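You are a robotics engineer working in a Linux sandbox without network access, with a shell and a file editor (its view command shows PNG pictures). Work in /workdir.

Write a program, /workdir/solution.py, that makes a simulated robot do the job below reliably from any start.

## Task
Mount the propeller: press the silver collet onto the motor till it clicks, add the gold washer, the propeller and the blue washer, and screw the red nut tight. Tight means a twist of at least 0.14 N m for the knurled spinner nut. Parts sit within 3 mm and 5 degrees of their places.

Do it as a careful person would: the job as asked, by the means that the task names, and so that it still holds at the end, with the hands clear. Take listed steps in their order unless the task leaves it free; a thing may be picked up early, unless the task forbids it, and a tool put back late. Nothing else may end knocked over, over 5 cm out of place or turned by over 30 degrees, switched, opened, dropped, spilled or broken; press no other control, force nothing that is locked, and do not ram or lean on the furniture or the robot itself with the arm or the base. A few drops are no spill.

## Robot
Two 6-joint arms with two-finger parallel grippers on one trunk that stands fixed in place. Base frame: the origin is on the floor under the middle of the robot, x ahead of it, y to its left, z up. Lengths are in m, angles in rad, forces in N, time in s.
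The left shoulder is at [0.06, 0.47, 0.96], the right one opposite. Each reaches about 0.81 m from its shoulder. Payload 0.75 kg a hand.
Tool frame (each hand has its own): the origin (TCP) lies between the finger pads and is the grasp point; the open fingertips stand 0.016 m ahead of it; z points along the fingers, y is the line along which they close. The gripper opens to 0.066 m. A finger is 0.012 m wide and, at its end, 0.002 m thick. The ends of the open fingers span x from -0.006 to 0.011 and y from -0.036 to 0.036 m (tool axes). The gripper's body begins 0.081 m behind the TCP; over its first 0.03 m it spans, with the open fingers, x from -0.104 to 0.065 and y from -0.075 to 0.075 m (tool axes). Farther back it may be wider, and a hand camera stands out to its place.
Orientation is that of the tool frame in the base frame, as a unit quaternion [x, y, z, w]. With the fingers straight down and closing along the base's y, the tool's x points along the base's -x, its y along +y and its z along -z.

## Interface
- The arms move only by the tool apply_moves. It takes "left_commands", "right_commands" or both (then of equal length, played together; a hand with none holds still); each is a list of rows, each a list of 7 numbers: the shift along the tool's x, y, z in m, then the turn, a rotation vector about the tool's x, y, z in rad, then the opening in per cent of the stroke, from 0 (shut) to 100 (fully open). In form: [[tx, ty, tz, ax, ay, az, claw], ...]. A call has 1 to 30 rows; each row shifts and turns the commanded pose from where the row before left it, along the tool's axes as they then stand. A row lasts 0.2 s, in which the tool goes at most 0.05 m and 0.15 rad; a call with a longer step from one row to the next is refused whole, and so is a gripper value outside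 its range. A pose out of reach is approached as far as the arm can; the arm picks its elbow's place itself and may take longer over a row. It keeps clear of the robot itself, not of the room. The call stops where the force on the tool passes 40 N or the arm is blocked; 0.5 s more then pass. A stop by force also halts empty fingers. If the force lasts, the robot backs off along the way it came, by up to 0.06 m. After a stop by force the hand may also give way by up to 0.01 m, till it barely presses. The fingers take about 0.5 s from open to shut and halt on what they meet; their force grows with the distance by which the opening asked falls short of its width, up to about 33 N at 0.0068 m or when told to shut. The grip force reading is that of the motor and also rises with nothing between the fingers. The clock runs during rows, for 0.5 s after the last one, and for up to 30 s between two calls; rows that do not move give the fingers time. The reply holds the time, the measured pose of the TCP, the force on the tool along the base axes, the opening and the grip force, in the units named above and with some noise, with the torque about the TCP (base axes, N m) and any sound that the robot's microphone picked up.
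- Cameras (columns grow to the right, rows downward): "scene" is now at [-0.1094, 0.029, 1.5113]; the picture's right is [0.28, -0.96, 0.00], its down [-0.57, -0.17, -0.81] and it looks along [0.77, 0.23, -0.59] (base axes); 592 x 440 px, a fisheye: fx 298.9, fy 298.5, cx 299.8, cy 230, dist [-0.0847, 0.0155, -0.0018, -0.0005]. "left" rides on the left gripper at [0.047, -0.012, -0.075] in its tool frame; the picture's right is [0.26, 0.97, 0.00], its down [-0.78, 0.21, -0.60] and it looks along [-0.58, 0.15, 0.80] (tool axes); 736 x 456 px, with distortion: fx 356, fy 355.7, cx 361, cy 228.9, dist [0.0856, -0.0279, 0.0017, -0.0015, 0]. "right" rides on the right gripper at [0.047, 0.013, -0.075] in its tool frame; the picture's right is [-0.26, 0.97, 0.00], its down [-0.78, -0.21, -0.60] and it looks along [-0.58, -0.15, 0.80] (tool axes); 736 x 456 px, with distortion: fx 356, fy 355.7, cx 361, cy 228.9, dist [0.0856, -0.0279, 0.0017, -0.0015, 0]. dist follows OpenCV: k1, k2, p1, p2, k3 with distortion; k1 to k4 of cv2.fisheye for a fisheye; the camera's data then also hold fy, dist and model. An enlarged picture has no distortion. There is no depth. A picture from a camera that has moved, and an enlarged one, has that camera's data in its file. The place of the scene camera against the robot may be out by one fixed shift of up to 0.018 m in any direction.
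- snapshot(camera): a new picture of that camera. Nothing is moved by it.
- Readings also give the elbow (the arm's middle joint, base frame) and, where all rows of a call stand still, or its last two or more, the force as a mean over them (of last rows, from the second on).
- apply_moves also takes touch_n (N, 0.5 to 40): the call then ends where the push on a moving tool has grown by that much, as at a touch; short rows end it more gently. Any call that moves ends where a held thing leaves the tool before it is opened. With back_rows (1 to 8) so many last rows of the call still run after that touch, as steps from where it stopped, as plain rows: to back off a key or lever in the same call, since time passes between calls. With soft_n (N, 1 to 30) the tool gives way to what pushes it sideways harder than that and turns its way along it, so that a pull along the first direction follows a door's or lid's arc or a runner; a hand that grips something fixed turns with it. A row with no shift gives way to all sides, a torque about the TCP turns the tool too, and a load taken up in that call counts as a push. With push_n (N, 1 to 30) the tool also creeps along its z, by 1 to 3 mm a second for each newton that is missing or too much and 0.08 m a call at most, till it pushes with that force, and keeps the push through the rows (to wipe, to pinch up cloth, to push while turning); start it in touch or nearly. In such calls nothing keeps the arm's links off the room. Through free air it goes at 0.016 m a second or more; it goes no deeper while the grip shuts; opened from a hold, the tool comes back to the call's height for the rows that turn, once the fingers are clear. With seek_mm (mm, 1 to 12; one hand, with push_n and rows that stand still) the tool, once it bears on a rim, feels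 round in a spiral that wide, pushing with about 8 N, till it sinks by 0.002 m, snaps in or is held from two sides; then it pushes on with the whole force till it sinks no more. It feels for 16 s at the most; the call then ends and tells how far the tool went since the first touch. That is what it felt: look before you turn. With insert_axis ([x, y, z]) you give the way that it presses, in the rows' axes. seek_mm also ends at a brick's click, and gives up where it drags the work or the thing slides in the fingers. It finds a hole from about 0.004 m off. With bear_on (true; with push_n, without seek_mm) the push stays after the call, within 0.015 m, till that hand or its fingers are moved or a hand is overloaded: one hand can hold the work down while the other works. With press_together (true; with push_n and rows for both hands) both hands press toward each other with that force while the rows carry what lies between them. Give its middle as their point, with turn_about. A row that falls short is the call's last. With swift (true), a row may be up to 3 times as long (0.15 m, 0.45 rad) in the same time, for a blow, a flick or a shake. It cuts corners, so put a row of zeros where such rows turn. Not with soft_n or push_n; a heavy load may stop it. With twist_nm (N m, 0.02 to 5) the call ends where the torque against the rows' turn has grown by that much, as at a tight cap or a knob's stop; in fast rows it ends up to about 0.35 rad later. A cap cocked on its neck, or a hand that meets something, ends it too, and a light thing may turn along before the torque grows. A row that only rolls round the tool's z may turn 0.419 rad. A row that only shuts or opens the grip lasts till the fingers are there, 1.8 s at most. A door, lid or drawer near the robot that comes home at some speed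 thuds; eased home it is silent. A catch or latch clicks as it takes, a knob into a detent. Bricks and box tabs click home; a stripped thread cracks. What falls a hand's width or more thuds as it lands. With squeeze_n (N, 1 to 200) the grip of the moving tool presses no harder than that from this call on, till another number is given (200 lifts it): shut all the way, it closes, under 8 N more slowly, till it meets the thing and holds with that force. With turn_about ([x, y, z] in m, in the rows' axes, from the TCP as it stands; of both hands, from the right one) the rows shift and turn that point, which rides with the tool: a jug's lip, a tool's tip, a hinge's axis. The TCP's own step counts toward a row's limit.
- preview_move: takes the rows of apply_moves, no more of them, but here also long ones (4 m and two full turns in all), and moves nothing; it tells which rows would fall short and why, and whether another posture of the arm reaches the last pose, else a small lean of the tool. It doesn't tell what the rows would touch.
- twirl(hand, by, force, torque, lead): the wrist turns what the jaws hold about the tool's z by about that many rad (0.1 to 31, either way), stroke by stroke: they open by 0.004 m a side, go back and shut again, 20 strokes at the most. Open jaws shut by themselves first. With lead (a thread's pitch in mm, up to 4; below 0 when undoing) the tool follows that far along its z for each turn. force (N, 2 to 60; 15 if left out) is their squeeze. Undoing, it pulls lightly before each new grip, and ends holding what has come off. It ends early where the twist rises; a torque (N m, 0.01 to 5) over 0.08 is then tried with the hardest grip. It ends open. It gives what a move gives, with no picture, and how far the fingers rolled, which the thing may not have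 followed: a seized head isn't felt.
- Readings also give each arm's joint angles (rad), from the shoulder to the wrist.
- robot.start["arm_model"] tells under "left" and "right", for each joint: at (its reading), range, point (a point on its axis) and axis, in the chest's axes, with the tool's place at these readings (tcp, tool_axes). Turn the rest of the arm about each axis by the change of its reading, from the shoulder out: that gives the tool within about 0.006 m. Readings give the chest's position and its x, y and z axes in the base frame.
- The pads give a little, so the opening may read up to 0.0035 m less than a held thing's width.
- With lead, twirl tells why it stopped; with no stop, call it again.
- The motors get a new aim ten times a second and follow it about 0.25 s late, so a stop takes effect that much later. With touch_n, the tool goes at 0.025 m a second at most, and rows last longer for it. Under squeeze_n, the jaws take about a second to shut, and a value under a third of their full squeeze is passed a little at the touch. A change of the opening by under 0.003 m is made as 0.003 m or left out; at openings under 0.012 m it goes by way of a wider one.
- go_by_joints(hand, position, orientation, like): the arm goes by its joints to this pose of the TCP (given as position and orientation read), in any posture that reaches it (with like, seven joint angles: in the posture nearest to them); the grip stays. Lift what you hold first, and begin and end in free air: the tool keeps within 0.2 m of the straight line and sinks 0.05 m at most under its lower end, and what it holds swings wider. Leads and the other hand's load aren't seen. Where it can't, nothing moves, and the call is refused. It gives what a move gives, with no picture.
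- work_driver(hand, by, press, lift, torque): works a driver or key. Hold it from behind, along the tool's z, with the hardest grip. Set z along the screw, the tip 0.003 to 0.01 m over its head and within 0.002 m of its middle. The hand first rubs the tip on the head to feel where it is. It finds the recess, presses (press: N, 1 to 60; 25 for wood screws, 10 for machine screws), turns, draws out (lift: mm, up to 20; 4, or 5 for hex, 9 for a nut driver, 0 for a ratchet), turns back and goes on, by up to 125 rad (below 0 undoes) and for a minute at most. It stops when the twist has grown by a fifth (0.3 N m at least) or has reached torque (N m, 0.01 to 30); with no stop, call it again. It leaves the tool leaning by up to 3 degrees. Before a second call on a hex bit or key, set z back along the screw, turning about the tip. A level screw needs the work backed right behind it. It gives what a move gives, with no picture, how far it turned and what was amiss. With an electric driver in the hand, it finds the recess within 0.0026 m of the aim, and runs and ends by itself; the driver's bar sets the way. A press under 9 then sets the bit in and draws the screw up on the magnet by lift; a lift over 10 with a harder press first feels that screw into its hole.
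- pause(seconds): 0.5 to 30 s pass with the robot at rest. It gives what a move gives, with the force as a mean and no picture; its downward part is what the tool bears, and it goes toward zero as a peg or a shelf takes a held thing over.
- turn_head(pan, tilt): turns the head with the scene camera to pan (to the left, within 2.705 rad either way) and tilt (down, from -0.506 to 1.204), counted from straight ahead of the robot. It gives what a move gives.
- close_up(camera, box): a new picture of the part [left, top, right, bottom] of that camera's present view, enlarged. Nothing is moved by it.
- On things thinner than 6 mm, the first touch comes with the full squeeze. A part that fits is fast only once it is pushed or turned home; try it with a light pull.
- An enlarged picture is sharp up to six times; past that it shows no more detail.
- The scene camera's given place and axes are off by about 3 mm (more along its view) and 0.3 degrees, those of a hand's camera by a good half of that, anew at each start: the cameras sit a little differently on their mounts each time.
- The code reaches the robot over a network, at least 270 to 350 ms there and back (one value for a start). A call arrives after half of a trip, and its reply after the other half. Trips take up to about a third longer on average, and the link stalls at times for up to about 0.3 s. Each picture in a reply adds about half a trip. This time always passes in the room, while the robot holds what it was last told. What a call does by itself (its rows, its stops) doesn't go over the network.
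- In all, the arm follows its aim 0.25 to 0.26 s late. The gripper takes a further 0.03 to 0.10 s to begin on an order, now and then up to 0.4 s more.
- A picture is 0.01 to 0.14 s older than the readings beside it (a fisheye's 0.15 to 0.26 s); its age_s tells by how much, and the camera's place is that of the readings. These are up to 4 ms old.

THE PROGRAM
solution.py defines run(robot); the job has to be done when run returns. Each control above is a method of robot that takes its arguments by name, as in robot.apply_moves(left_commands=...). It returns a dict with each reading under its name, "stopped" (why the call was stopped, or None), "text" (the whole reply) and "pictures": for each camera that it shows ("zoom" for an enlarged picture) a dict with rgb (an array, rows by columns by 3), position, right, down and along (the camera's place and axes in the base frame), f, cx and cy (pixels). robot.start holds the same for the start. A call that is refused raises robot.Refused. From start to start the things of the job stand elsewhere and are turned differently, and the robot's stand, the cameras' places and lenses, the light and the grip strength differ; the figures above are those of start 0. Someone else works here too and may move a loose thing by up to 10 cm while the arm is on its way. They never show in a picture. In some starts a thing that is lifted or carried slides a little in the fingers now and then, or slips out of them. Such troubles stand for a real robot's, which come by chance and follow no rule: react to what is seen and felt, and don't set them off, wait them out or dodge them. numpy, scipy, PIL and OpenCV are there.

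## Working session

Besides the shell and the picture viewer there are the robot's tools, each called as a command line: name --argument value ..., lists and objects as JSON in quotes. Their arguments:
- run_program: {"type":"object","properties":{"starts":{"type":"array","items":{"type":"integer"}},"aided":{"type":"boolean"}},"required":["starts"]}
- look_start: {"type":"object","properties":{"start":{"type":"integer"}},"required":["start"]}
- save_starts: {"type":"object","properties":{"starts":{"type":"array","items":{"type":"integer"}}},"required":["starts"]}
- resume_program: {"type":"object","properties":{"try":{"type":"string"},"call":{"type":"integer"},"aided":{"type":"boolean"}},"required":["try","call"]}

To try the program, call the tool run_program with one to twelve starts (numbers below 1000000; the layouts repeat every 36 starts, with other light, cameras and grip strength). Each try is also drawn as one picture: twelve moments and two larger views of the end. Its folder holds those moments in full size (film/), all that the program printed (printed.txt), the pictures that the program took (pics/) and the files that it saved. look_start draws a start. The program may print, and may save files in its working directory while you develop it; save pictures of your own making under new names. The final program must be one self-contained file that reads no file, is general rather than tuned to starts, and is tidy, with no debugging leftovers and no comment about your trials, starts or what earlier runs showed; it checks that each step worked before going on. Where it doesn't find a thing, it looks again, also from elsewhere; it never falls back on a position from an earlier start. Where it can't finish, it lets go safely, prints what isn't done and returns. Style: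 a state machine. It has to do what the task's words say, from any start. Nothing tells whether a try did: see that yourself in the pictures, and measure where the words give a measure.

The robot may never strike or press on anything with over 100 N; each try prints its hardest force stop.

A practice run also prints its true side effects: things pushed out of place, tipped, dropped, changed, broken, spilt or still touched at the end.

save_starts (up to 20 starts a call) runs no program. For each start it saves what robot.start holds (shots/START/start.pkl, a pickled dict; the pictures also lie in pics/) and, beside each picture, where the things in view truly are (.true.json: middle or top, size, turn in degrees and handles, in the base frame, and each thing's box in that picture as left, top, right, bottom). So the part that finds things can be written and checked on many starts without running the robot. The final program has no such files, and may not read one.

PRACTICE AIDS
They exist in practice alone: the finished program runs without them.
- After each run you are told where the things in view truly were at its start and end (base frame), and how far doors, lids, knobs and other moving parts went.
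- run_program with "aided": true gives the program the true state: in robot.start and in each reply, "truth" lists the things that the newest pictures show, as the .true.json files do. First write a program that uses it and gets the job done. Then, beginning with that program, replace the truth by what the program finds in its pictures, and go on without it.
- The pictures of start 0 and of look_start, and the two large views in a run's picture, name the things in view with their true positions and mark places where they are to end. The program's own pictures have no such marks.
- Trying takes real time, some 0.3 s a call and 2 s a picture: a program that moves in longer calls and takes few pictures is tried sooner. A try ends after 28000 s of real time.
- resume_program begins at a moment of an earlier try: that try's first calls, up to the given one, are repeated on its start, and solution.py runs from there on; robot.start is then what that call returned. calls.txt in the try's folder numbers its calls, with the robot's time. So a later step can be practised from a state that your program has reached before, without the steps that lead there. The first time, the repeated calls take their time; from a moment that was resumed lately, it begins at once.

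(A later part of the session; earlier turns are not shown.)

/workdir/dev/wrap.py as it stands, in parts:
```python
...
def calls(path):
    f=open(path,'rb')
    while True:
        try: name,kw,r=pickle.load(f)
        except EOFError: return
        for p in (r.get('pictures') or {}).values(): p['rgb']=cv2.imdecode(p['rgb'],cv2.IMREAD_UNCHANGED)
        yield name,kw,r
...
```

View /workdir/v/a.png

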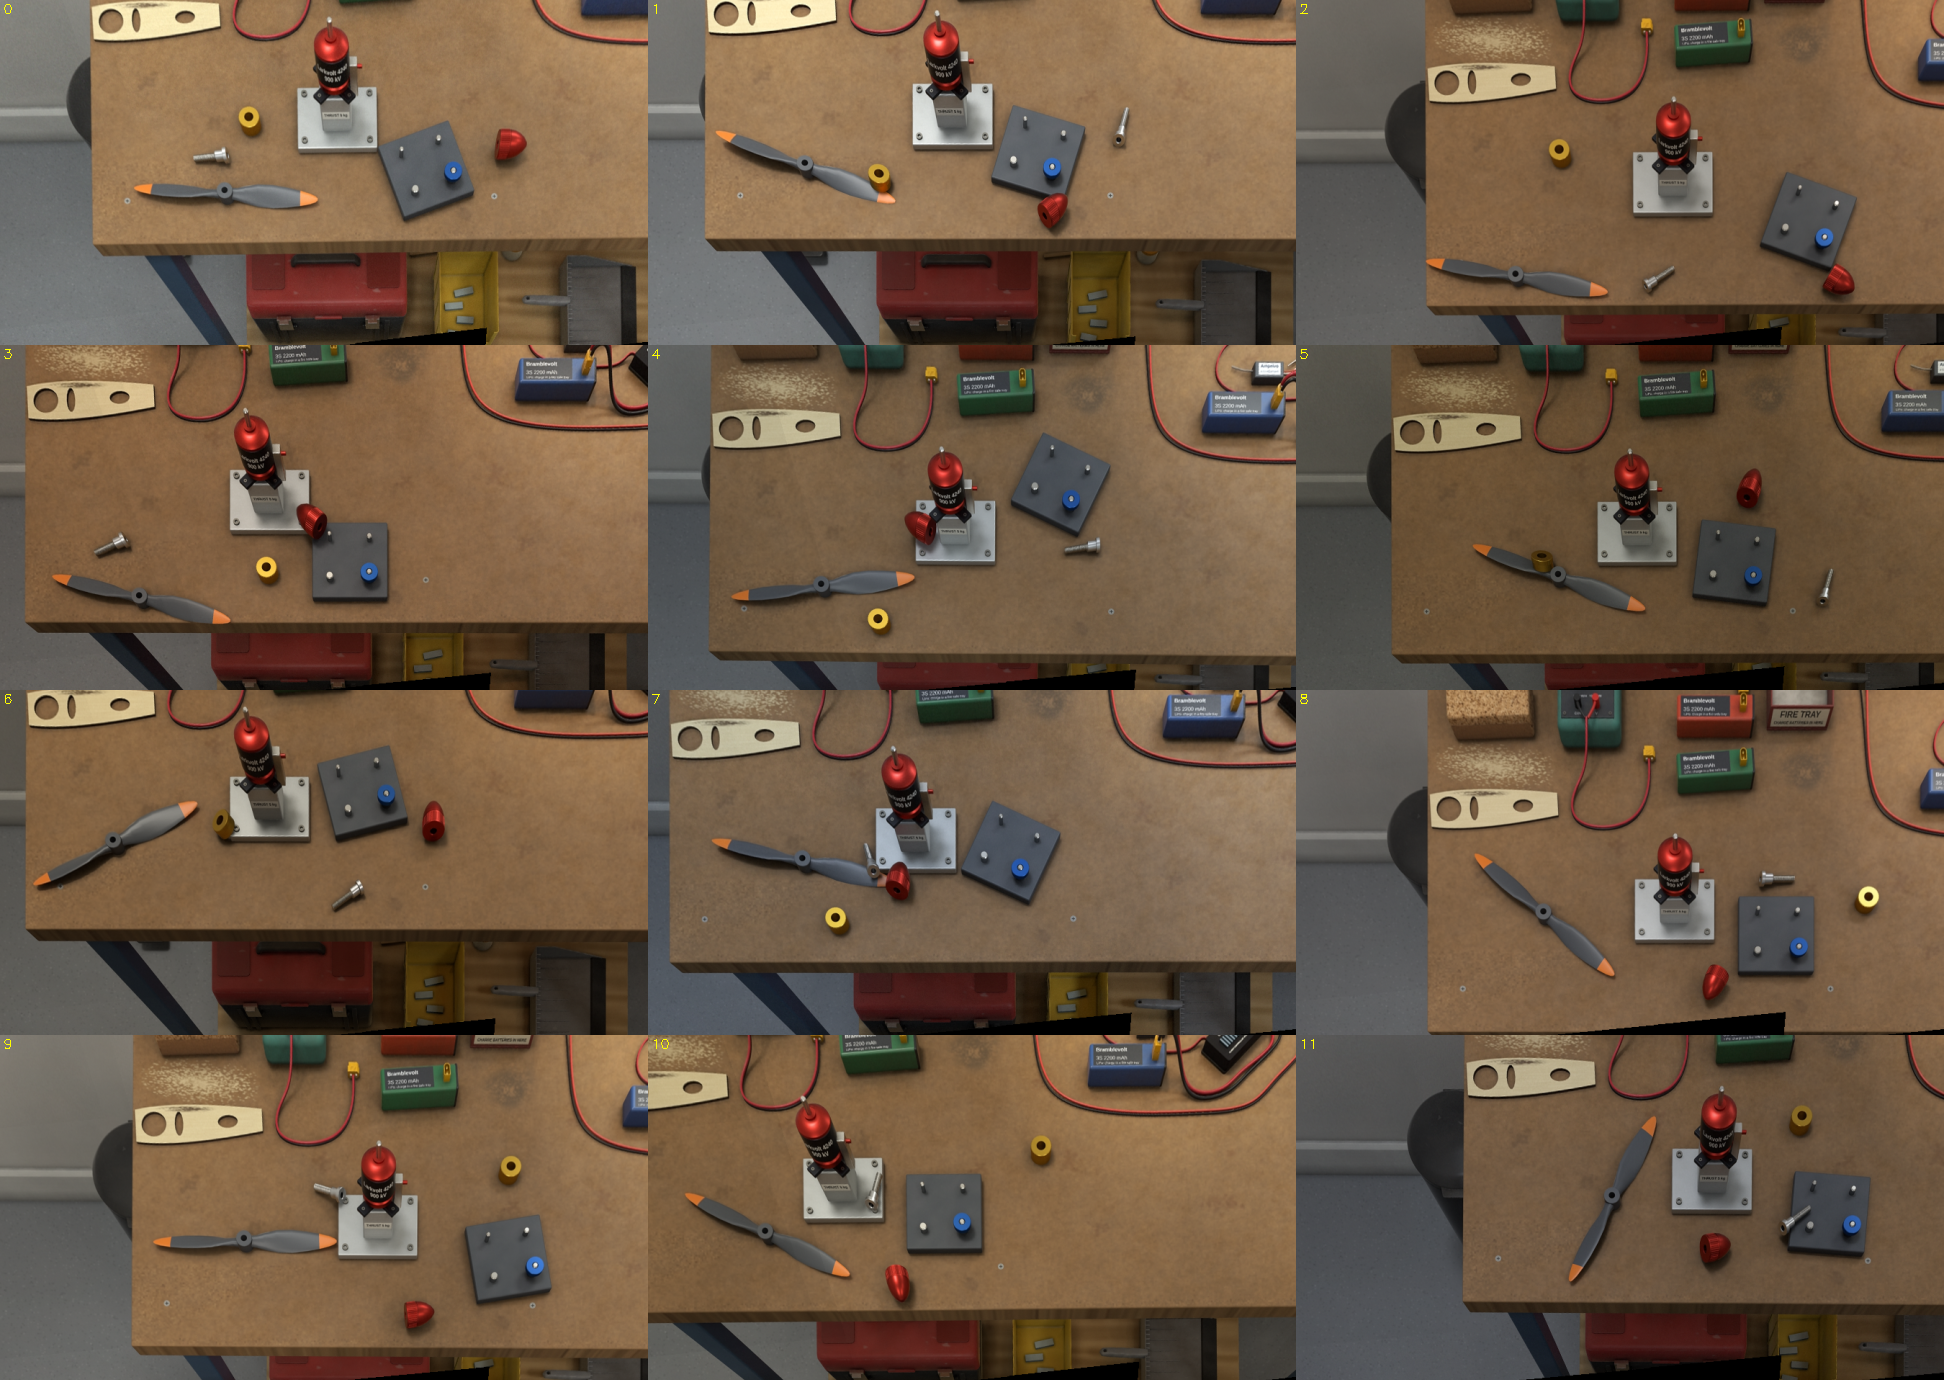

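```bash
cd /workdir/runs; for d in 007_start* 012_start*; do echo $d $(stat -c '%w' $d | cut -c12-19) $(ls -l --time-style=full-iso -tr $d | awk 'NR==2{print $7,$9} END{print $7,$9}' | cut -c1-8,19-); done; free -m; nproc; cut -c1-230 015_start0/out.txt | grep -v learn | head -40
```

```text
007_start0 14:05:59 00:00:00 film.png 14:08:02 film
007_start1 14:06:45 00:00:00 film.png 14:08:45 film
007_start10 14:06:40 00:00:00 film.png 14:08:39 film
007_start11 14:05:57 00:00:00 film.png 14:08:01 film
007_start2 14:07:29 00:00:00 film.png 14:09:24 film
007_start3 14:05:59 00:00:00 film.png 14:07:53 film
007_start4 14:05:57 00:00:00 film.png 14:08:00 film
007_start5 14:07:32 00:00:00 film.png 14:09:20 film
007_start6 14:07:29 00:00:00 film.png 14:09:29 film
007_start7 14:06:43 00:00:00 film.png 14:08:40 film
007_start8 14:06:40 00:00:00 film.png 14:08:43 film
007_start9 14:07:26 00:00:00 film.png 14:09:16 film
012_start0 15:26:31 00:00:00 film.png 15:56:15 film
012_start5 15:26:31 00:00:00 film.png 15:35:44 film
012_start8 15:26:28 00:00:00 film.png 15:40:14 film
               total        used        free      shared  buff/cache   available
Mem:            3984         347        3304          13         552        3637
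Swap:              0           0           0
2
left Grip(height=0.0085, lean=0.6981317007977318, width=0.03, cost=0) 20.0 124.99999999999999 89.67126268439193
   [1] glide x1 left [-0.7 -0.3  3.4  0.2 -0.3  0. ] F [ 7.9  6.  -1.1] w 29.2
  over: [1] t 779.2 off [0.6 0.2 0.6] tilt 0.4 F [ 7.9  6.  -1.1] tz -0.021 Tv 0.05 w 29.2 32.7 N[0.505, 0.056, 1.029] y-92.0 t1 P-73.0 
  seek: [2] t 797.8 off [ 0.2 -0.5 -3.6] tilt 3.5 F [12.4 12.2 10.4] tz 0.031 Tv 0.07 w 29.2 33.0 N[0.505, 0.055, 1.025] y-94.0 t0 P-73.0 
  regained: [3] t 798.9 off [ 0.4 -0.3 -3.7] tilt 3.5 F [6.9 7.1 0.8] tz 0.063 Tv 0.08 w 29.2 33.0 N[0.505, 0.055, 1.025] y-94.0 t0 P-73.0 
  turn: [4] t 801.6 off [ 0.5 -0.4 -3.7] tilt 0.4 F [5.4 5.3 1.6] tz 0.022 Tv 0.05 w 29.2 32.8 N[0.505, 0.055, 1.025] y-122.0 t0 P-73.0 
   [5] glide x1 left [ 0.5  0.3  3.6  0.4 -0.1  0. ] F [ 4.5  5.6 -7.7] w 29.2
  pull: [5] t 803.4 off [-0.  -0.8 -3.4] tilt 0.5 F [ 4.5  5.6 -7.7] tz -0.034 Tv -0.05 w 29.2 33.0 N[0.505, 0.055, 1.025] y-122.0 t0 P-73.0 
   [6] glide x1 left [-0.1 -0.   0.   0.1 -0.   0.2] F [ 5.   6.2 -1.9] w 29.2
   [7] grip 42 -> 42.1 F [-2.  -1.4 -1.3] 0.1
  open: [7] t 807.0 off [-0.6 -1.  -3.6] tilt 0.6 F [-2.  -1.4 -1.3] tz 0.015 Tv -0.02 w 42.1 0.1 N[0.505, 0.055, 1.025] y-123.0 t0 P-73.0 
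   [8] glide x1 left [-0.4 -0.5  1.6 -0.4  0.2 -0.2] F [ 5.2  6.5 -0.1] w 42.1
   fit[screw] red nut: 498.8 62.9 165.5 tilt 1.2@118 sup 0.20 col 0.80 moved [ 0.1 -0.4 -2.  -1.  -0.6  0. ] T[505 55 165 t0] 
  free: [9] t 809.0 off [ -8.4 -14.5   6.4] tilt 0.3 F [ 5.2  6.5 -0.1] tz 0.005 Tv 0.04 w 42.1 0.0 N[0.505, 0.055, 1.025] y-123.0 t0 P-73.0 
   [10] glide x1 left [ 1.4 -0.2  3.2  0.1 -0.1 -0.1] F [ 3.7  5.  -0.6] w 42.1
   [12] travel right via 0 q [-0.52, -0.24, 1.6, 0.0, 1.78, -0.52] left [ 0.  -0.  -0.2  0.1  0.3  0. ] w 42.1
   [14] travel left via 1 q [-1.02, 0.98, 0.33, 0.68, 1.56, -1.29] left [ 0.3  0.  -0.9  0.3  0.6  0.5] w 41.8
   [15] glide x1 left [ 2.1  3.1 13.7 -0.6 -0.8  0. ] F [ 4.6 -6.6  2.3] w 41.8
   [16] glide x1 left [-0.9 -1.8  3.8 -0.8 -0.4 -0. ] F [-0.4  0.2 -2.8] w 41.8
   [19] settle x3 left [ 0.2  1.6  7.  -0.3 -0.5  0. ] F [-5.4  7.3 -1.9] w 41.8
stroke 0 z 146.00743315189558
  start: [19] t 840.4 off [ -0.4  -1.6 -11.1] tilt 0.6 F [-5.4  7.3 -1.9] tz 0.019 Tv -0.09 w 41.8 0.0 N[0.505, 0.055, 1.025] y-123.0 t0 P-73.0 
  part: [20] t 843.6 off [  0.5  -0.6 -12.5] tilt 0.6 F [ 7.1 -8.7 -0.7] tz 0.070 Tv 0.08 w 28.6 7.7 N[0.505, 0.055, 1.025] y-148.0 t0 P-73.0 
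  part: [21] t 845.8 off [  0.3  -0.4 -13. ] tilt 0.6 F [ 8.1 -7.3 -2.3] tz 0.058 Tv 0.04 w 28.6 7.2 N[0.505, 0.055, 1.025] y-179.0 t0 P-73.0 
  part: [22] t 848.0 off [ -0.5   0.9 -10.7] tilt 0.5 F [-5.4  2.8 -4.7] tz 0.042 Tv 0.12 w 28.6 7.7 N[0.505, 0.055, 1.025] y151.0 t0 P-73.0 
  part: [23] t 850.2 off [  0.8  -0.1 -10.4] tilt 0.6 F [-7.2  3.1 -6.3] tz -0.019 Tv 0.15 w 28.6 8.2 N[0.505, 0.055, 1.025] y120.0 t0 P-73.0 
stroke 1 z 145.57340537411778
  start: [24] t 855.2 off [-0.8 -1.6 -5.3] tilt 0.3 F [-4.4  6.5 -1.8] tz -0.017 Tv -0.07 w 39.7 0.0 N[0.505, 0.055, 1.024] y120.0 t0 P-73.0 
  part: [25] t 858.4 off [-1.  -0.6 -6.1] tilt 0.2 F [ 2.9 -4.2  2.6] tz 0.044 Tv 0.09 w 28.9 8.7 N[0.505, 0.055, 1.024] y90.0 t0 P-73.0 
  part: [26] t 860.8 off [-0.2  0.1 -6.6] tilt 0.3 F [ 2.8 -3.1  1.7] tz 0.051 Tv 0.02 w 28.6 8.4 N[0.505, 0.055, 1.024] y60.0 t0 P-73.0 
  part: [27] t 863.1 off [-0.4  0.3 -7.2] tilt 0.5 F [-4.6  2.8 -2.9] tz 0.020 Tv 0.14 w 28.6 8.1 N[0.505, 0.055, 1.024] y29.0 t0 P-73.0 
  part: [28] t 865.3 off [ 1.1 -0.7 -6.4] tilt 0.4 F [-4.7  2.4 -0.6] tz -0.036 Tv 0.12 w 28.6 8.1 N[0.505, 0.055, 1.024] y-2.0 t0 P-73.0 
   [29] grip 40 -> 39.7 F [-8.1  5.4 -2.6] 0.1
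   fit[screw] red nut: 499.2 63.0 164.5 tilt 0.3@166 sup 0.34 col 0.92 moved [ 0.4  0.  -0.2 -0.1 -0.3  0. ] T[505 55 164 t0] 
stroke 2 z 144.9831290639706
  start: [33] t 874.1 off [-2.4 -2.  -6.6] tilt 0.2 F [-5.   8.9 -2.5] tz 0.017 Tv -0.10 w 39.7 0.1 N[0.505, 0.055, 1.024] y-2.0 t0 P-73.0 
  end: [34] t 880.4 off [ 0.2 -1.2 -9.7] tilt 0.1 F [-7.6  4.4 -0.6] tz 0.018 Tv 0.12 w 28.6 9.5 N[0.505, 0.055, 1.024] y-121.0 t0 P-73.0 
stroke 3 z 144.5491012861928
  start: [35] t 885.7 off [-1.3 -1.7 -7.9] tilt 0.3 F [-5.1  8.4 -3.7] tz 0.008 Tv -0.11 w 39.7 0.1 N[0.505, 0.055, 1.024] y-121.0 t0 P-73.0 
  end: [36] t 891.8 off [ 0.1 -1.2 -8.7] tilt 0.1 F [-9.   4.8 -0.4] tz -0.044 Tv 0.12 w 28.6 7.2 N[0.505, 0.055, 1.023] y119.0 t0 P-73.0 
```

```bash
cd /workdir/runs; cut -c1-200 015_start0/out.txt | grep -v learn | tail -75
```

```text
   [43] grip 40 -> 39.7 F [-5.8  3.8 -1.3] 0.1
   fit[screw] red nut: 499.3 63.1 162.5 tilt 0.3@177 sup 0.34 col 0.95 moved [ 0.5  0.1  0.1 -0.  -0.3  0. ] T[505 55 162 t0] 
stroke 7 z 142.9611411281243
  start: [47] t 934.4 off [  1.1  -2.2 -10.3] tilt 0.5 F [-5.5  8.9 -2.3] tz 0.024 Tv -0.11 w 39.7 0.0 N[0.505, 0.055, 1.022] y119.0 t0 P-73.0 
  end: [48] t 940.4 off [ -0.2  -2.4 -10.9] tilt 0.3 F [-6.5  3.7  0.7] tz -0.015 Tv 0.10 w 28.6 9.2 N[0.505, 0.055, 1.022] y-1.0 t0 P-73.0 
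stroke 8 z 142.52711335034653
  start: [49] t 945.4 off [ -0.5  -1.9 -10.9] tilt 0.3 F [-5.5  8.2 -2.4] tz -0.026 Tv -0.10 w 39.7 0.1 N[0.505, 0.055, 1.022] y-1.0 t0 P-73.0 
  end: [50] t 951.5 off [  0.2  -1.8 -11.2] tilt 0.2 F [-9.2  5.1  0.6] tz -0.013 Tv 0.08 w 28.6 9.1 N[0.505, 0.055, 1.021] y-122.0 t0 P-73.0 
stroke 9 z 142.09308557256873
  start: [51] t 956.6 off [ -0.7  -2.  -10.5] tilt 0.4 F [-3.9  6.8 -1.7] tz 0.034 Tv -0.10 w 39.7 0.1 N[0.505, 0.055, 1.021] y-121.0 t0 P-73.0 
  end: [52] t 962.7 off [  0.1  -1.6 -11.4] tilt 0.3 F [-9.7  5.2  0.5] tz -0.035 Tv 0.13 w 28.6 9.2 N[0.505, 0.055, 1.021] y119.0 t0 P-73.0 
stroke 10 z 141.65905779479093
  start: [53] t 967.7 off [ -1.2  -1.2 -12.7] tilt 0.3 F [-5.9  8.3 -1.8] tz -0.016 Tv -0.10 w 39.7 0.1 N[0.505, 0.055, 1.021] y119.0 t0 P-73.0 
  end: [54] t 973.8 off [  0.2  -2.  -13.2] tilt 0.4 F [-10.7   6.1  -0.3] tz -0.024 Tv 0.11 w 28.6 7.9 N[0.505, 0.055, 1.02] y0.0 t0 P-73.0 
stroke 11 z 141.22503001701315
  start: [55] t 978.6 off [ -0.3  -2.7 -13. ] tilt 0.1 F [-5.2  9.1 -2.6] tz 0.009 Tv -0.11 w 39.7 0.1 N[0.505, 0.055, 1.02] y0.0 t0 P-73.0 
  end: [56] t 984.6 off [ -0.5  -2.6 -15.2] tilt 0.3 F [-9.5  5.6  0.5] tz 0.007 Tv 0.12 w 28.6 9.7 N[0.505, 0.055, 1.02] y-121.0 t0 P-73.0 
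   [57] grip 40 -> 39.7 F [-8.7  5.  -2.8] 0.1
   fit[screw] red nut: 499.4 63.1 160.2 tilt 0.3@105 sup 0.35 col 1.00 moved [ 0.5  0.1 -0.1 -0.3 -0.1  0. ] T[505 55 160 t0] 
stroke 12 z 140.73618042625802
  start: [61] t 993.3 off [ -0.8  -2.4 -12.2] tilt 0.3 F [-5.5  8.8 -2.7] tz 0.005 Tv -0.11 w 39.7 0.0 N[0.505, 0.055, 1.02] y-121.0 t0 P-73.0 
  end: [62] t 999.4 off [  0.6  -1.5 -13.2] tilt 0.1 F [-8.2  4.3  0.2] tz -0.076 Tv 0.13 w 28.6 9.7 N[0.505, 0.055, 1.019] y119.0 t0 P-73.0 
stroke 13 z 140.30215264848022
  start: [63] t 1004.5 off [ -0.1  -2.7 -13.7] tilt 0.3 F [-5.7  7.9 -1.9] tz 0.038 Tv -0.12 w 39.7 0.1 N[0.505, 0.055, 1.019] y119.0 t0 P-73.0 
  end: [64] t 1010.5 off [  0.3  -2.8 -14.3] tilt 0.4 F [-10.2   6.8  -0.1] tz -0.025 Tv 0.11 w 28.6 9.1 N[0.505, 0.055, 1.019] y-1.0 t0 P-73.0 
stroke 14 z 139.86812487070245
  start: [65] t 1015.6 off [  0.8  -2.1 -14.1] tilt 0.3 F [-6.1  9.  -2.1] tz 0.005 Tv -0.08 w 39.7 0.0 N[0.505, 0.055, 1.019] y0.0 t0 P-73.0 
  end: [66] t 1021.6 off [ -0.1  -3.2 -15.4] tilt 0.4 F [-8.1  3.9 -0.3] tz -0.010 Tv 0.13 w 28.6 10.3 N[0.505, 0.055, 1.019] y-121.0 t0 P-73.0 
stroke 15 z 139.43409709292465
  start: [67] t 1026.7 off [  0.9  -2.5 -15.1] tilt 0.3 F [-4.6  9.3 -2.4] tz 0.030 Tv -0.11 w 39.7 0.0 N[0.505, 0.055, 1.019] y-121.0 t0 P-73.0 
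  end: [68] t 1032.8 off [ -0.5  -4.5 -16.3] tilt 0.0 F [-8.2  4.1  0.2] tz 0.030 Tv 0.14 w 28.6 8.6 N[0.505, 0.055, 1.018] y118.0 t0 P-73.0 
stroke 16 z 139.00006931514685
  start: [69] t 1037.6 off [  1.1  -2.6 -16. ] tilt 0.3 F [-6.   8.3 -2.3] tz -0.009 Tv -0.08 w 39.7 0.0 N[0.505, 0.055, 1.018] y119.0 t0 P-73.0 
  end: [70] t 1043.6 off [ -0.3  -3.8 -17.3] tilt 0.4 F [-10.4   5.7   0.2] tz 0.058 Tv 0.06 w 28.6 10.2 N[0.505, 0.055, 1.018] y-1.0 t0 P-73.0 
   [71] grip 40 -> 39.7 F [0.1 0.1 0.2] 0.1
   fit[screw] red nut: 499.4 63.0 158.3 tilt 0.5@143 sup 0.35 col 0.93 moved [ 0.7  0.   0.2 -0.3 -0.4  0. ] T[505 55 158 t0] 
stroke 17 z 138.75104892493573
  start: [75] t 1052.6 off [  0.1  -2.7 -16.9] tilt 0.3 F [-5.4  8.  -1.7] tz -0.002 Tv -0.10 w 39.7 0.1 N[0.505, 0.055, 1.018] y1.0 t0 P-73.0 
  part: [76] t 1055.9 off [  0.7  -0.4 -17. ] tilt 0.6 F [-1.3 -1.3  2.3] tz 0.018 Tv 0.15 w 28.6 8.0 N[0.505, 0.055, 1.018] y-27.0 t0 P-73.0 
  part: [77] t 1058.2 off [  0.9  -0.9 -17.8] tilt 0.7 F [ 0.6 -0.5  1. ] tz 0.026 Tv 0.04 w 28.6 8.6 N[0.505, 0.055, 1.018] y-58.0 t0 P-73.0 
  part: [78] t 1060.4 off [ -0.1  -2.1 -18. ] tilt 0.8 F [-7.   4.3 -0.5] tz -0.114 Tv 0.23 w 29.4 9.7 N[0.505, 0.055, 1.018] y-80.0 t0 P-73.0 
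  part: [79] t 1062.7 off [ -1.6  -7.3 -17.8] tilt 0.9 F [-9.8  4.7  0.1] tz -0.117 Tv 0.20 w 29.2 9.8 N[0.505, 0.055, 1.018] y-80.0 t0 P-73.0 
squeeze 8
  tight: [81] t 1071.0 off [  2.5   0.1 -18.3] tilt 0.6 F [ 2.6 -4.7  1.3] tz -0.064 Tv 0.19 w 29.7 6.8 N[0.505, 0.055, 1.018] y-80.0 t0 P-70.0 
  tight: [82] t 1073.5 off [  4.3  -0.5 -18.7] tilt 0.3 F [ 3.7 -4.5  0. ] tz -0.018 Tv 0.09 w 28.6 5.8 N[0.505, 0.055, 1.018] y-80.0 t0 P-70.0 
  tight: [83] t 1075.5 off [  5.1  -1.2 -18.8] tilt 0.5 F [ 6.9 -8.4  0.5] tz -0.090 Tv 0.20 w 29.2 6.9 N[0.505, 0.055, 1.018] y-80.0 t0 P-70.0 
  tight: [84] t 1077.6 off [  6.1  -3.2 -18.8] tilt 0.3 F [  9.5 -11.1   0.8] tz 0.013 Tv -0.01 w 28.9 6.4 N[0.505, 0.055, 1.018] y-80.0 t0 P-70.0 
  tight: [85] t 1079.6 off [  3.1  -2.5 -19.3] tilt 0.4 F [ 6.6 -7.1  0.1] tz -0.031 Tv 0.11 w 28.6 5.0 N[0.505, 0.055, 1.018] y-81.0 t0 P-70.0 
  tight: [86] t 1081.6 off [  1.6  -2.4 -19.9] tilt 0.4 F [-4.3  2.9 -1.9] tz 0.018 Tv 0.05 w 29.4 7.7 N[0.505, 0.055, 1.018] y-81.0 t0 P-70.0 
  open: [88] t 1085.3 off [  2.9  -3.9 -17.6] tilt 0.4 F [-5.4  8.8 -2.4] tz -0.008 Tv -0.09 w 40.2 0.1 N[0.505, 0.055, 1.018] y-81.0 t0 P-66.0 
squeeze 14
  tight: [89] t 1089.2 off [  5.1   0.8 -19. ] tilt 0.6 F [ 4.6 -6.8  1.4] tz -0.100 Tv 0.25 w 29.2 13.8 N[0.505, 0.055, 1.018] y-83.0 t0 P-66.0 
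  tight: [90] t 1091.3 off [  3.9  -0.3 -19.1] tilt 0.4 F [ 4.6 -6.5  2.3] tz 0.000 Tv 0.12 w 28.9 12.9 N[0.505, 0.055, 1.018] y-83.0 t0 P-66.0 
  tight: [91] t 1093.4 off [  4.1  -1.3 -19.1] tilt 1.0 F [ 6.2 -8.1  1.7] tz -0.162 Tv 0.28 w 28.6 12.2 N[0.505, 0.055, 1.018] y-85.0 t0 P-66.0 
  tight: [92] t 1095.5 off [  5.9  -3.  -19.1] tilt 0.7 F [ 11.4 -11.9  -0.6] tz -0.158 Tv 0.30 w 28.9 13.5 N[0.505, 0.055, 1.018] y-86.0 t0 P-66.0 
  tight: [93] t 1097.5 off [  5.   -4.6 -19.1] tilt 0.3 F [ 12.9 -13.3  -0.3] tz 0.056 Tv -0.03 w 28.4 13.0 N[0.505, 0.055, 1.018] y-88.0 t0 P-66.0 
  tight: [94] t 1099.5 off [  2.6  -3.7 -19.6] tilt 0.7 F [-2.6  2.  -0.4] tz -0.160 Tv 0.28 w 28.6 14.2 N[0.505, 0.055, 1.018] y-89.0 t0 P-66.0 
  open: [96] t 1103.2 off [  3.4  -3.5 -18. ] tilt 0.6 F [-4.2  7.3 -3.2] tz -0.032 Tv -0.05 w 39.7 0.0 N[0.505, 0.055, 1.018] y-88.0 t0 P-64.0 
squeeze 20
  tight: [97] t 1106.5 off [  5.9   0.8 -18.8] tilt 0.5 F [ 3.4 -5.6  2.7] tz -0.111 Tv 0.33 w 28.4 18.9 N[0.505, 0.055, 1.018] y-91.0 t0 P-63.0 
  tight: [98] t 1109.3 off [  8.3  -0.5 -18.7] tilt 0.7 F [11.4 -9.3 -1.9] tz -0.131 Tv 0.16 w 27.8 19.0 N[0.505, 0.055, 1.018] y-90.0 t0 P-63.0 
  tight: [99] t 1111.4 off [  9.9  -2.7 -18.7] tilt 1.6 F [ 16.6 -17.4   0. ] tz -0.285 Tv 0.44 w 27.5 18.2 N[0.505, 0.055, 1.017] y-93.0 t0 P-63.0 
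  tight: [100] t 1113.5 off [ 10.8  -5.3 -18.5] tilt 1.6 F [ 23.8 -22.7  -2.3] tz -0.231 Tv 0.40 w 26.2 17.2 N[0.505, 0.055, 1.018] y-93.0 t0 P-63.0 
  tight: [101] t 1115.6 off [  7.7  -6.2 -18.7] tilt 1.0 F [ 20.  -19.1  -1.5] tz -0.114 Tv 0.18 w 27.0 22.2 N[0.505, 0.055, 1.018] y-93.0 t0 P-63.0 
  tight: [102] t 1118.2 off [  4.   -5.3 -19.2] tilt 0.2 F [ 7.2 -7.4 -1.2] tz 0.021 Tv -0.03 w 28.4 18.5 N[0.505, 0.055, 1.018] y-92.0 t0 P-63.0 
  open: [104] t 1121.9 off [  2.8  -3.5 -18. ] tilt 0.6 F [-5.   8.4 -3.1] tz 0.014 Tv -0.10 w 40.2 0.1 N[0.505, 0.055, 1.017] y-92.0 t0 P-58.0 
squeeze 200
  tight: [105] t 1124.8 off [  4.4   0.6 -18.1] tilt 1.0 F [ 1.7 -4.8  2.5] tz -0.229 Tv 0.51 w 28.1 33.7 N[0.505, 0.055, 1.017] y-93.0 t0 P-58.0 
  tight: [106] t 1126.9 off [  7.2  -0.4 -18.1] tilt 0.8 F [ 7.7 -8.8  1.5] tz -0.158 Tv 0.23 w 28.1 32.8 N[0.505, 0.055, 1.017] y-93.0 t0 P-58.0 
  tight: [107] t 1128.9 off [  9.2  -2.6 -17.8] tilt 1.8 F [ 16.4 -16.5  -0.6] tz -0.337 Tv 0.51 w 27.3 32.2 N[0.505, 0.055, 1.017] y-93.0 t0 P-58.0 
  tight: [108] t 1131.0 off [ 11.2  -5.5 -17.9] tilt 1.4 F [ 20.6 -20.1  -1.1] tz -0.264 Tv 0.43 w 25.9 32.4 N[0.505, 0.055, 1.018] y-93.0 t0 P-58.0 
  tight: [109] t 1133.0 off [  8.8  -7.4 -18.1] tilt 1.3 F [ 24.1 -23.1  -1.4] tz -0.141 Tv 0.27 w 26.2 33.3 N[0.505, 0.055, 1.018] y-93.0 t1 P-58.0 
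  tight: [110] t 1135.0 off [  6.   -7.3 -18.5] tilt 1.8 F [  9.6 -11.3  -7.1] tz -0.399 Tv 0.61 w 27.8 33.1 N[0.505, 0.055, 1.018] y-93.0 t0 P-58.0 
  open: [112] t 1138.7 off [  1.7  -4.3 -16.9] tilt 0.6 F [-5.9  7.7 -2.5] tz 0.011 Tv -0.10 w 39.7 0.1 N[0.505, 0.055, 1.017] y-92.0 t0 P-50.0 
END clock 1138.7 cpu 7.605017706
```

```bash
cd /workdir/runs; cut -c1-200 012_start8/out.txt | grep -v learn | sed -n '28,120p'; cat 015_start0/printed.txt | tail -20; cat 012_start8/printed.txt | tail
```

```text
   tri red nut: 249.6 -48.3 15.2 tilt 90.9@154 sup 0.38 col 1.00 from 249.5 -48.3 15.0 tilt 91.0@154 T[245 -47 15 t90] 
== CHOOSE  call 52 clock 162 cpu 41
   plan silver collet cost 2.8 right h 12.0 lean -45 
== PICK silver collet call 52 clock 162 cpu 41
   [54] travel left via 1 q [0.52, -0.24, 1.6, -0.0, 1.78, 0.52] left [-0.   0.6  0.3  0.1 -0.1  0.2] w 65.9
   [56] travel right via 0 q [0.47, 0.54, 1.68, 1.19, 0.92, -1.95] left [ 0.2 -0.1  0.3  0.2 -0.2  0.2] w 25.2
   fit[pick] silver collet: 402.5 -137.3 5.3 tilt 97.5@-85 sup 0.34 col 0.54 moved [ 0.3  0.8 -0.2  0.7  0.   0.3] T[398 -137 6 t96] 
   [59] glide x1 left [-0.7  0.9  2.   0.6  0.1  0.1] F [-1.1  0.2  1.2] w 25.2
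   [59] settle x0 left [-0.7  0.9  2.   0.6  0.1  0.1] F [-1.1  0.2  1.2] w 25.2
   [60] glide x1 left [-0.1  0.2  0.4  0.2  0.2 -0. ] F [ 0.5 -0.7  2. ] w 25.2
   [60] settle x0 left [-0.1  0.2 -0.6  0.2  0.2 -0. ] F [ 0.5 -0.7  2. ] w 25.2
   [61] grip 0 -> 14.4 F [0.9 0.1 1.8] 30.7
   [62] glide x1 left [ 0.9  1.3  1.6  0.3 -0.   0.1] F [ 0.7  0.4 -3.6] w 10.4
== ALIGN silver collet call 62 clock 196 cpu 42
   [64] travel right via 2 q [0.76, 0.64, 1.08, 0.8, 1.18, 1.75] left [ 0.   0.1 -0.5  0.1  0.   0.1] w 10.4
   [65] glide x1 left [-0.4 -0.1  0.7  0.   0.1 -0.3] F [1.1 0.9 2. ] w 10.4
   fit[measure_grasp] silver collet: 358.0 4.1 152.5 tilt 0.7@-41 sup 0.26 col 0.84 moved [ 0.1  1.  -0.3  0.6  0.7 -0. ] T[354 6 153 t1] 
== SEAT silver collet call 68 clock 211 cpu 44
   [69] glide x1 left [ 0.5  0.   1.2 -0.1 -0.1 -0. ] F [0.7 0.9 1.8] w 10.4
   [69] settle x0 left [ 0.5  0.   0.2 -0.1 -0.1 -0. ] F [0.7 0.9 1.8] w 10.4
   fit[measure_grasp] silver collet: 358.0 3.9 145.9 tilt 0.3@-71 sup 0.27 col 0.79 moved [-0.1 -0.1 -0.2  0.5  0.1 -0. ] T[354 6 146 t1] 
   [73] settle x1 left [ 0.3  0.4  1.4 -0.3 -0.2 -0.2] F [-1.8 -0.7  0.3] w 10.4
   [74] glide x1 left [-0.9  0.7  1.   0.2  0.5 -0. ] F [ 0.  -0.3  2.1] w 10.4
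   [75] glide x1 left [-0.4  0.3 -0.2 -0.2  0.3 -0.1] F [-1.  -1.5  4.8] w 10.4
   [76] glide x1 left [-0.6  0.3 -4.  -0.4  0.1  0.2] F [ 0.9 -3.3  9.4] w 10.4
   [77] glide x1 left [-0.6  0.2 -7.7 -1.  -0.2  0.3] F [-2.5 -6.8 11.2] w 10.4
   [78] glide x1 left [ -0.7   0.2 -11.6  -1.3  -0.2   0.4] F [-2.1 -6.1 14.5] w 10.4
   [79] glide x1 left [ -0.7  -0.1 -15.9  -1.6   0.1   0.1] F [-3.6 -9.6 18.4] w 10.4
   [80] glide x1 left [ -0.6   0.  -19.8  -1.9   0.4   0.2] F [ -6.7 -10.8  17.3] w 10.4
   [81] glide x1 left [ 0.1  0.3 -0.3 -0.1 -0.  -0.2] F [3.4 0.5 1.7] w 10.4
   [82] grip 25 -> 24.4 F [-0.1 -0.2  0. ] 0.0
   [83] glide x1 left [ 1.9  0.5  7.1  0.5 -0.6  0. ] F [ 0.4  0.5 -2.7] w 24.4
== CHECK silver collet call 83 clock 245 cpu 45
   [85] travel right via 0 q [-0.52, -0.24, 1.6, 0.0, 1.78, -0.52] left [ 0.2  1.   0.1 -0.1  0.2  0.3] w 65.9
   fit[check] silver collet: 359.2 3.7 127.5 tilt 0.4@110 sup 0.26 col 0.82 moved [ 0.2  0.   1.5 -0.4 -0.2  0. ] T[355 5 127 t0] 
== SURVEY silver collet call 86 clock 254 cpu 46
   fit[is_there] gold washer: 372.3 -261.1 6.8 tilt 0.2@-52 sup 0.32 col 0.37 moved [ 0.5  0.1 -0.1  0.1  0.1 -0. ] T[368 -260 7 t0] 
   fit[is_there] propeller: 353.6 182.5 5.6 tilt 1.4@57 sup 0.32 col 0.68 moved [ 0.3 -0.2 -0.3 -0.6 -0.2  0. ] T[349 184 6 t0] 
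   fit[is_there] blue washer: 297.2 -163.2 21.6 tilt 2.0@-32 sup 0.28 col 0.92 moved [ 0.3 -0.  -0.1  0.3  0.1 -0. ] T[293 -162 21 t0] 
   fit[is_there] red nut: 249.6 -48.2 14.9 tilt 91.1@154 sup 0.30 col 0.92 moved [-0.   0.  -0.2 -0.1 -0.2 -0.1] T[245 -47 15 t90] 
== INSPECT silver collet call 94 clock 254 cpu 51
== CHOOSE silver collet call 94 clock 254 cpu 51
   plan gold washer cost 0.9 right h 8.5 lean -40 
== PICK gold washer call 94 clock 254 cpu 51
   [96] travel right via 0 q [0.96, 0.32, 1.9, -0.81, 1.04, -1.18] left [ 0.   0.   0.2 -0.3  0.2 -0.2] w 40.7
   fit[pick] gold washer: 372.3 -261.1 5.8 tilt 0.3@106 sup 0.51 col 1.00 moved [ 0.6  0.1 -1.1 -0.3 -0.1  0. ] T[368 -260 7 t0] 
   [99] glide x1 left [ 1.2 -0.5 -0.7 -0.   0.2 -0.2] F [-0.3  1.   2. ] w 40.7
   [101] settle x2 left [-0.1 -0.6 -0.4 -0.2  0.3 -0.4] F [-1.8 -2.5  0.7] w 40.7
   [102] glide x1 left [-0.4 -0.2 -0.5 -0.3  0.1 -0.1] F [0.1 0.4 2.2] w 40.7
   [105] settle x3 left [ 0.5 -0.4  0.7 -0.3 -0.  -0. ] F [ 0.2 -0.1  1.5] w 40.7
   [106] grip 0 -> 26.3 F [-1.6 -3.4  2.1] 30.9
   [107] glide x1 left [ 0.8  1.7  0.8 -0.1 -0.2  0.1] F [ 0.8 -0.4 -2.4] w 26.3
== ALIGN gold washer call 107 clock 293 cpu 52
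   [110] travel right via 2 q [0.84, 0.51, 1.15, 0.56, 0.99, 2.22] left [ 0.  -0.  -0.1  0.2 -0.  -0.1] w 26.3
   [111] glide x1 left [-0.1 -0.3 -0.4 -0.1 -0.   0. ] F [0.8 1.1 2. ] w 26.3
   fit[measure_grasp] gold washer: 358.1 3.6 169.5 tilt 0.2@12 sup 0.47 col 1.00 moved [ 0.5 -0.7  1.  -0.2  0.1  0. ] T[354 6 170 t0] 
== SEAT gold washer call 114 clock 312 cpu 54
   [115] glide x1 left [-0.2 -0.3  0.6  0.1  0.  -0.3] F [0.6 0.7 2.1] w 26.3
   [115] settle x0 left [-0.1 -0.3 -0.4  0.1  0.   0. ] F [0.6 0.7 2.1] w 26.3
   fit[measure_grasp] gold washer: 359.0 4.1 161.0 tilt 0.1@-173 sup 0.47 col 1.00 moved [ 0.1 -0.  -0.1  0.2 -0.1  0. ] T[354 6 162 t0] 
   [123] settle x5 left [ 0.1  0.3  0.4 -0.3  0.1  0. ] F [ 1.3  2.9 -1.2] w 26.3
   [124] glide x1 left [ 0.6 -0.9  0.7 -0.1  0.3 -0.2] F [1.3 1.4 2.3] w 26.3
   [125] glide x1 left [ -0.6  -2.5 -14.1  -1.5   0.3   0.4] F [-1.4 -4.8 15.3] w 26.3
   [126] grip 41 -> 41.4 F [-0.2  0.4  0.7] 0.1
   [127] glide x1 left [-0.7  1.6  7.1  0.7 -0.3  0.2] F [ 0.1  0.4 -3.1] w 41.4
== CHECK gold washer call 127 clock 338 cpu 55
   [129] travel right via 0 q [-0.52, -0.24, 1.6, 0.0, 1.78, -0.52] left [-0.2  1.1 -0.  -0.2  0.1 -0.2] w 65.9
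   fit[check] gold washer: 359.2 3.0 115.4 tilt 0.7@-137 sup 0.33 col 0.83 moved [ 0.2 -0.4  1.9  0.5 -0.5 -0. ] T[355 5 115 t0] 
== SURVEY gold washer call 130 clock 347 cpu 56
   fit[is_there] propeller: 353.6 182.5 5.6 tilt 1.5@59 sup 0.33 col 0.67 moved [ 0.2 -0.2 -0.3 -0.6 -0.2  0. ] T[349 184 6 t0] 
   fit[is_there] blue washer: 297.2 -163.2 21.6 tilt 2.0@-32 sup 0.29 col 0.92 moved [ 0.3 -0.  -0.1  0.3  0.1 -0. ] T[293 -162 21 t0] 
   fit[is_there] red nut: 249.6 -48.3 15.0 tilt 90.6@154 sup 0.29 col 0.94 moved [ 0.   0.1 -0.3  0.1  0.2  0. ] T[245 -47 15 t90] 
== INSPECT gold washer call 138 clock 347 cpu 62
== CHOOSE gold washer call 138 clock 347 cpu 62
   plan propeller cost 1.0 left h 9.0 lean -45 
== PICK propeller call 138 clock 347 cpu 62
   [140] travel left via 0 q [-1.12, 0.63, 1.45, 0.72, 1.46, 0.94] left [ 0.1  0.1 -0.4  0.4  0.4  0.4] w 35.2
   fit[pick] propeller: 353.6 182.4 5.3 tilt 0.7@165 sup 0.44 col 0.73 moved [ 0.4 -0.1 -0.6  0.4 -1.6  0. ] T[349 184 6 t0] 
   [143] glide x1 left [ 0.6  2.2 -0.8  0.3  0.3  0.4] F [ 0.6 -1.3  1.7] w 35.2
   [145] settle x2 left [ 0.4 -0.4  0.8 -0.3  0.2  0.2] F [-0.5  1.7  1.7] w 35.2
   [146] glide x1 left [-0.   0.9  0.5  0.1 -0.1  0.1] F [ 0.2 -0.1  1.4] w 35.2
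   [146] settle x0 left [-0.   0.9 -0.5  0.1 -0.1  0.1] F [ 0.2 -0.1  1.4] w 35.2
   [147] grip 0 -> 20.7 F [-0.8  2.5  2. ] 31.3
   [148] glide x1 left [ 0.6 -1.3  2.6 -0.2 -0.3 -0. ] F [ 1.2  0.3 -2.9] w 20.7
== ALIGN propeller call 148 clock 381 cpu 63
   [149] STOP stopped in row 29 (left hand): the held thing left the tool; the commanded pose is now the measured one
ALIGN was interrupted: stopped in row 29 (left hand): the held thing left the tool; the commanded pose is now the measured one
== GIVE_UP propeller call 149 clock 388 cpu 63
Not mounted: propeller, blue washer, red nut
END clock 388.2 cpu 63.256180751
```

```bash
cd /workdir; python3 - <<'E'
import sys; sys.path.insert(0,'dev')
import wrap as W
for n,(name,kw,r) in enumerate(W.calls('runs/015_start0/calls.pkl')):
    if n in (2,3,5): print(n,name,{k:v for k,v in kw.items()}); print({k:v for k,v in r.items() if k not in('pictures','truth','text')}); print(r['text'][-700:])
for n,(name,kw,r) in enumerate(W.calls('runs/012_start0/calls.pkl')):
    if n==124: print({k:v for k,v in r.items() if k not in('pictures','truth','text')}); print(r['text'][-300:])
E
```

```text
2 apply_moves {'right_commands': [[0, 0, 0, 0, 0, 0, 0], [0, 0, 0, 0, 0, 0, 0]], 'push_n': 6, 'seek_mm': 5, 'insert_axis': [-0.8172286320351884, 0.013070243447457133, 0.5761653683779674]}
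{'stopped': None, 'clock': 797.8, 'left_position': [0.2464, 0.5764, 1.1223], 'left_orientation': [-0.003, 1.0, 0.005, 0.008], 'left_ft_force': [-0.4, 0.9, -0.3], 'left_mean force': [0.26, 0.07, 0.04], 'left_wrist_torque': [-0.02, -0.03, 0.0], 'left_gripper_width': 0.0659, 'left_finger_force': 0.0, 'left_joint angles': [-0.517, -0.466, 0.0, 1.81, -0.002, 1.778, -0.513], 'left_elbow': [-0.0111, 0.4299, 1.2548], 'right_position': [0.4999, 0.0471, 1.0101], 'right_orientation': [0.636, 0.613, 0.338, -0.326], 'right_ft_force': [12.4, 12.2, 10.4], 'right_mean force': [1.21, 0.39, 6.53], 'right_wrist_torque': [-0.03, 0.08, 0.07], 'right_gripper_width': 0.0292, 'right_finger_force': 33.0, 'right_joint angles': [0.681, 0.812, 0.0, 0.764, 0.845, 0.991, 2.019], 'right_elbow': [0.2614, -0.307, 1.123], "right joints allow a turn about the tool's z of": [1.047, -5.061], 'the right tool went since the first touch': [-0.0005, 0.0, -0.0006], 'chest position': [-0.0, 0.0002, 0.96], 'chest axes': [[1.0, 0.0, 0.0], [0.0, 1.0, -0.0002], [0.0, 0.0002, 1.0]], 'head pan, tilt': [0.099, 0.85]}
.0, 1.81, -0.002, 1.778, -0.513]
left_elbow: [-0.0111, 0.4299, 1.2548]
right_position: [0.4999, 0.0471, 1.0101]
right_orientation: [0.636, 0.613, 0.338, -0.326]
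right_ft_force: [12.4, 12.2, 10.4]
right_mean force: [1.21, 0.39, 6.53]
right_wrist_torque: [-0.03, 0.08, 0.07]
right_gripper_width: 0.0292
right_finger_force: 33.0
right_joint angles: [0.681, 0.812, 0.0, 0.764, 0.845, 0.991, 2.019]
right_elbow: [0.2614, -0.307, 1.123]
right joints allow a turn about the tool's z of: [1.047, -5.061]
the right tool went since the first touch: [-0.0005, 0.0, -0.0006]
chest position: [-0.0, 0.0002, 0.96]
chest axes: [[1.0, 0.0, 0.0], [0.0, 1.0, -0.0002], [0.0, 0.0002, 1.0]]
head pan, tilt: [0.099, 0.85]
3 go_by_joints {'hand': 'right', 'position': [0.4994645545694193, 0.04674704981998218, 1.029019798013791], 'orientation': [0.6283345781271991, 0.61331809643076, 0.3516286730937633, -0.3246441848833625]}
{'stopped': None, 'clock': 798.9, 'left_position': [0.2464, 0.5763, 1.1223], 'left_orientation': [-0.003, 1.0, 0.005, 0.008], 'left_ft_force': [1.1, -0.7, 0.3], 'left_wrist_torque': [0.0, 0.0, 0.0], 'left_gripper_width': 0.0659, 'left_finger_force': 0.0, 'left_joint angles': [-0.517, -0.466, 0.0, 1.81, -0.002, 1.778, -0.513], 'left_elbow': [-0.0111, 0.4299, 1.2548], 'right_position': [0.5001, 0.0473, 1.01], 'right_orientation': [0.636, 0.612, 0.338, -0.326], 'right_ft_force': [6.9, 7.1, 0.8], 'right_wrist_torque': [-0.2, 0.13, 0.08], 'right_gripper_width': 0.0292, 'right_finger_force': 33.0, 'right_joint angles': [0.681, 0.812, 0.0, 0.763, 0.843, 0.99, 2.023], 'right_elbow': [0.2614, -0.307, 1.123], 'chest position': [-0.0, 0.0001, 0.96], 'chest axes': [[1.0, 0.0, 0.0], [0.0, 1.0, -0.0001], [0.0, 0.0001, 1.0]], 'head pan, tilt': [0.099, 0.85]}
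3, 1.0, 0.005, 0.008]
left_ft_force: [1.1, -0.7, 0.3]
left_wrist_torque: [0.0, 0.0, 0.0]
left_gripper_width: 0.0659
left_finger_force: 0.0
left_joint angles: [-0.517, -0.466, 0.0, 1.81, -0.002, 1.778, -0.513]
left_elbow: [-0.0111, 0.4299, 1.2548]
right_position: [0.5001, 0.0473, 1.01]
right_orientation: [0.636, 0.612, 0.338, -0.326]
right_ft_force: [6.9, 7.1, 0.8]
right_wrist_torque: [-0.2, 0.13, 0.08]
right_gripper_width: 0.0292
right_finger_force: 33.0
right_joint angles: [0.681, 0.812, 0.0, 0.763, 0.843, 0.99, 2.023]
right_elbow: [0.2614, -0.307, 1.123]
chest position: [-0.0, 0.0001, 0.96]
chest axes: [[1.0, 0.0, 0.0], [0.0, 1.0, -0.0001], [0.0, 0.0001, 1.0]]
head pan, tilt: [0.099, 0.85]
5 apply_moves {'right_commands': [[0.006429463233357691, 0.001854305610415552, -0.0038037657487660637, -0.00037814989884600505, 0.01088773587424121, -0.006714203351843533, 0.0], [0.001071919912700503, 5.396584686967465e-05, -0.0007846432507424006, -0.00020801587792181804, -2.645827179388541e-05, 9.072825573787204e-05, 0.0], [0.001071996564986577, 5.3990633618050676e-05, -0.0007847265708353923, -0.00020787270011880443, -2.5883081816796454e-05, 9.16469047456073e-05, 0.0], [0.0010720724611907873, 5.401517414338475e-05, -0.0007848101867756196, -0.00020773469087803523, -2.5311886184473373e-05, 9.257374131651495e-05, 0.0], [0.0, 0.0, 0.0, 0.0, 0.0, 0.0, 0.0]]}
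{'stopped': None, 'clock': 803.4, 'left_position': [0.2464, 0.5764, 1.1223], 'left_orientation': [-0.003, 1.0, 0.005, 0.008], 'left_ft_force': [0.5, -0.1, -0.5], 'left_wrist_torque': [0.04, 0.02, 0.01], 'left_gripper_width': 0.0659, 'left_finger_force': 0.0, 'left_joint angles': [-0.517, -0.466, 0.0, 1.81, -0.002, 1.778, -0.513], 'left_elbow': [-0.0111, 0.4299, 1.2548], 'right_position': [0.4956, 0.0493, 1.014], 'right_orientation': [0.775, 0.444, 0.394, -0.218], 'right_ft_force': [4.5, 5.6, -7.7], 'right_wrist_torque': [0.14, -0.17, -0.05], 'right_gripper_width': 0.0292, 'right_finger_force': 33.0, 'right_joint angles': [0.826, 0.616, 0.0, 1.08, 0.316, 0.541, 2.733], 'right_elbow': [0.2112, -0.3069, 1.1699], "right joints allow a turn about the tool's z of": [0.349, -5.76], 'chest position': [0.0003, 0.0002, 0.96], 'chest axes': [[1.0, 0.0, -0.0003], [0.0, 1.0, -0.0003], [0.0003, 0.0003, 1.0]], 'head pan, tilt': [0.099, 0.85]}
02, 0.01]
left_gripper_width: 0.0659
left_finger_force: 0.0
left_joint angles: [-0.517, -0.466, 0.0, 1.81, -0.002, 1.778, -0.513]
left_elbow: [-0.0111, 0.4299, 1.2548]
right_position: [0.4956, 0.0493, 1.014]
right_orientation: [0.775, 0.444, 0.394, -0.218]
right_ft_force: [4.5, 5.6, -7.7]
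right_wrist_torque: [0.14, -0.17, -0.05]
right_gripper_width: 0.0292
right_finger_force: 33.0
right_joint angles: [0.826, 0.616, 0.0, 1.08, 0.316, 0.541, 2.733]
right_elbow: [0.2112, -0.3069, 1.1699]
right joints allow a turn about the tool's z of: [0.349, -5.76]
chest position: [0.0003, 0.0002, 0.96]
chest axes: [[1.0, 0.0, -0.0003], [0.0, 1.0, -0.0003], [0.0003, 0.0003, 1.0]]
head pan, tilt: [0.099, 0.85]
{'stopped': None, 'clock': 310.4, 'left_position': [0.5079, 0.0557, 0.9856], 'left_orientation': [0.712, 0.512, -0.383, 0.292], 'left_ft_force': [0.7, 1.9, 16.4], 'left_mean force': [0.25, 2.57, 16.77], 'left_wrist_torque': [-0.02, 0.24, -0.19], 'left_gripper_width': 0.0105, 'left_finger_force': 33.2, 'left_joint angles': [0.471, 0.815, 0.0, 0.855, 1.012, 1.37, -1.59], 'left_elbow': [0.2909, 0.3519, 1.122], 'right_position': [0.2458, -0.5763, 1.1238], 'right_orientation': [0.002, 1.0, -0.005, 0.008], 'right_ft_force': [-0.3, 0.4, 0.1], 'right_mean force': [0.22, 0.09, 0.04], 'right_wrist_torque': [0.0, -0.01, 0.01], 'right_gripper_width': 0.0659, 'right_finger_force': 0.0, 'right_joint angles': [-0.518, -0.466, 0.0, 1.805, -0.002, 1.784, -0.517], 'right_elbow': [-0.0111, -0.43, 1.2551], "left joints allow a turn about the tool's z of": [1.396, -4.538], 'chest position': [-0.0003, 0.0001, 0.96], 'chest axes': [[1.0, 0.0, 0.0004], [0.0, 1.0, -0.0001], [-0.0004, 0.0001, 1.0]], 'head pan, tilt': [0.099, 0.85], 'heard': 'snap'}
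66, 0.0, 1.805, -0.002, 1.784, -0.517]
right_elbow: [-0.0111, -0.43, 1.2551]
left joints allow a turn about the tool's z of: [1.396, -4.538]
chest position: [-0.0003, 0.0001, 0.96]
chest axes: [[1.0, 0.0, 0.0004], [0.0, 1.0, -0.0001], [-0.0004, 0.0001, 1.0]]
head pan, tilt: [0.099, 0.85]
heard: snap
```

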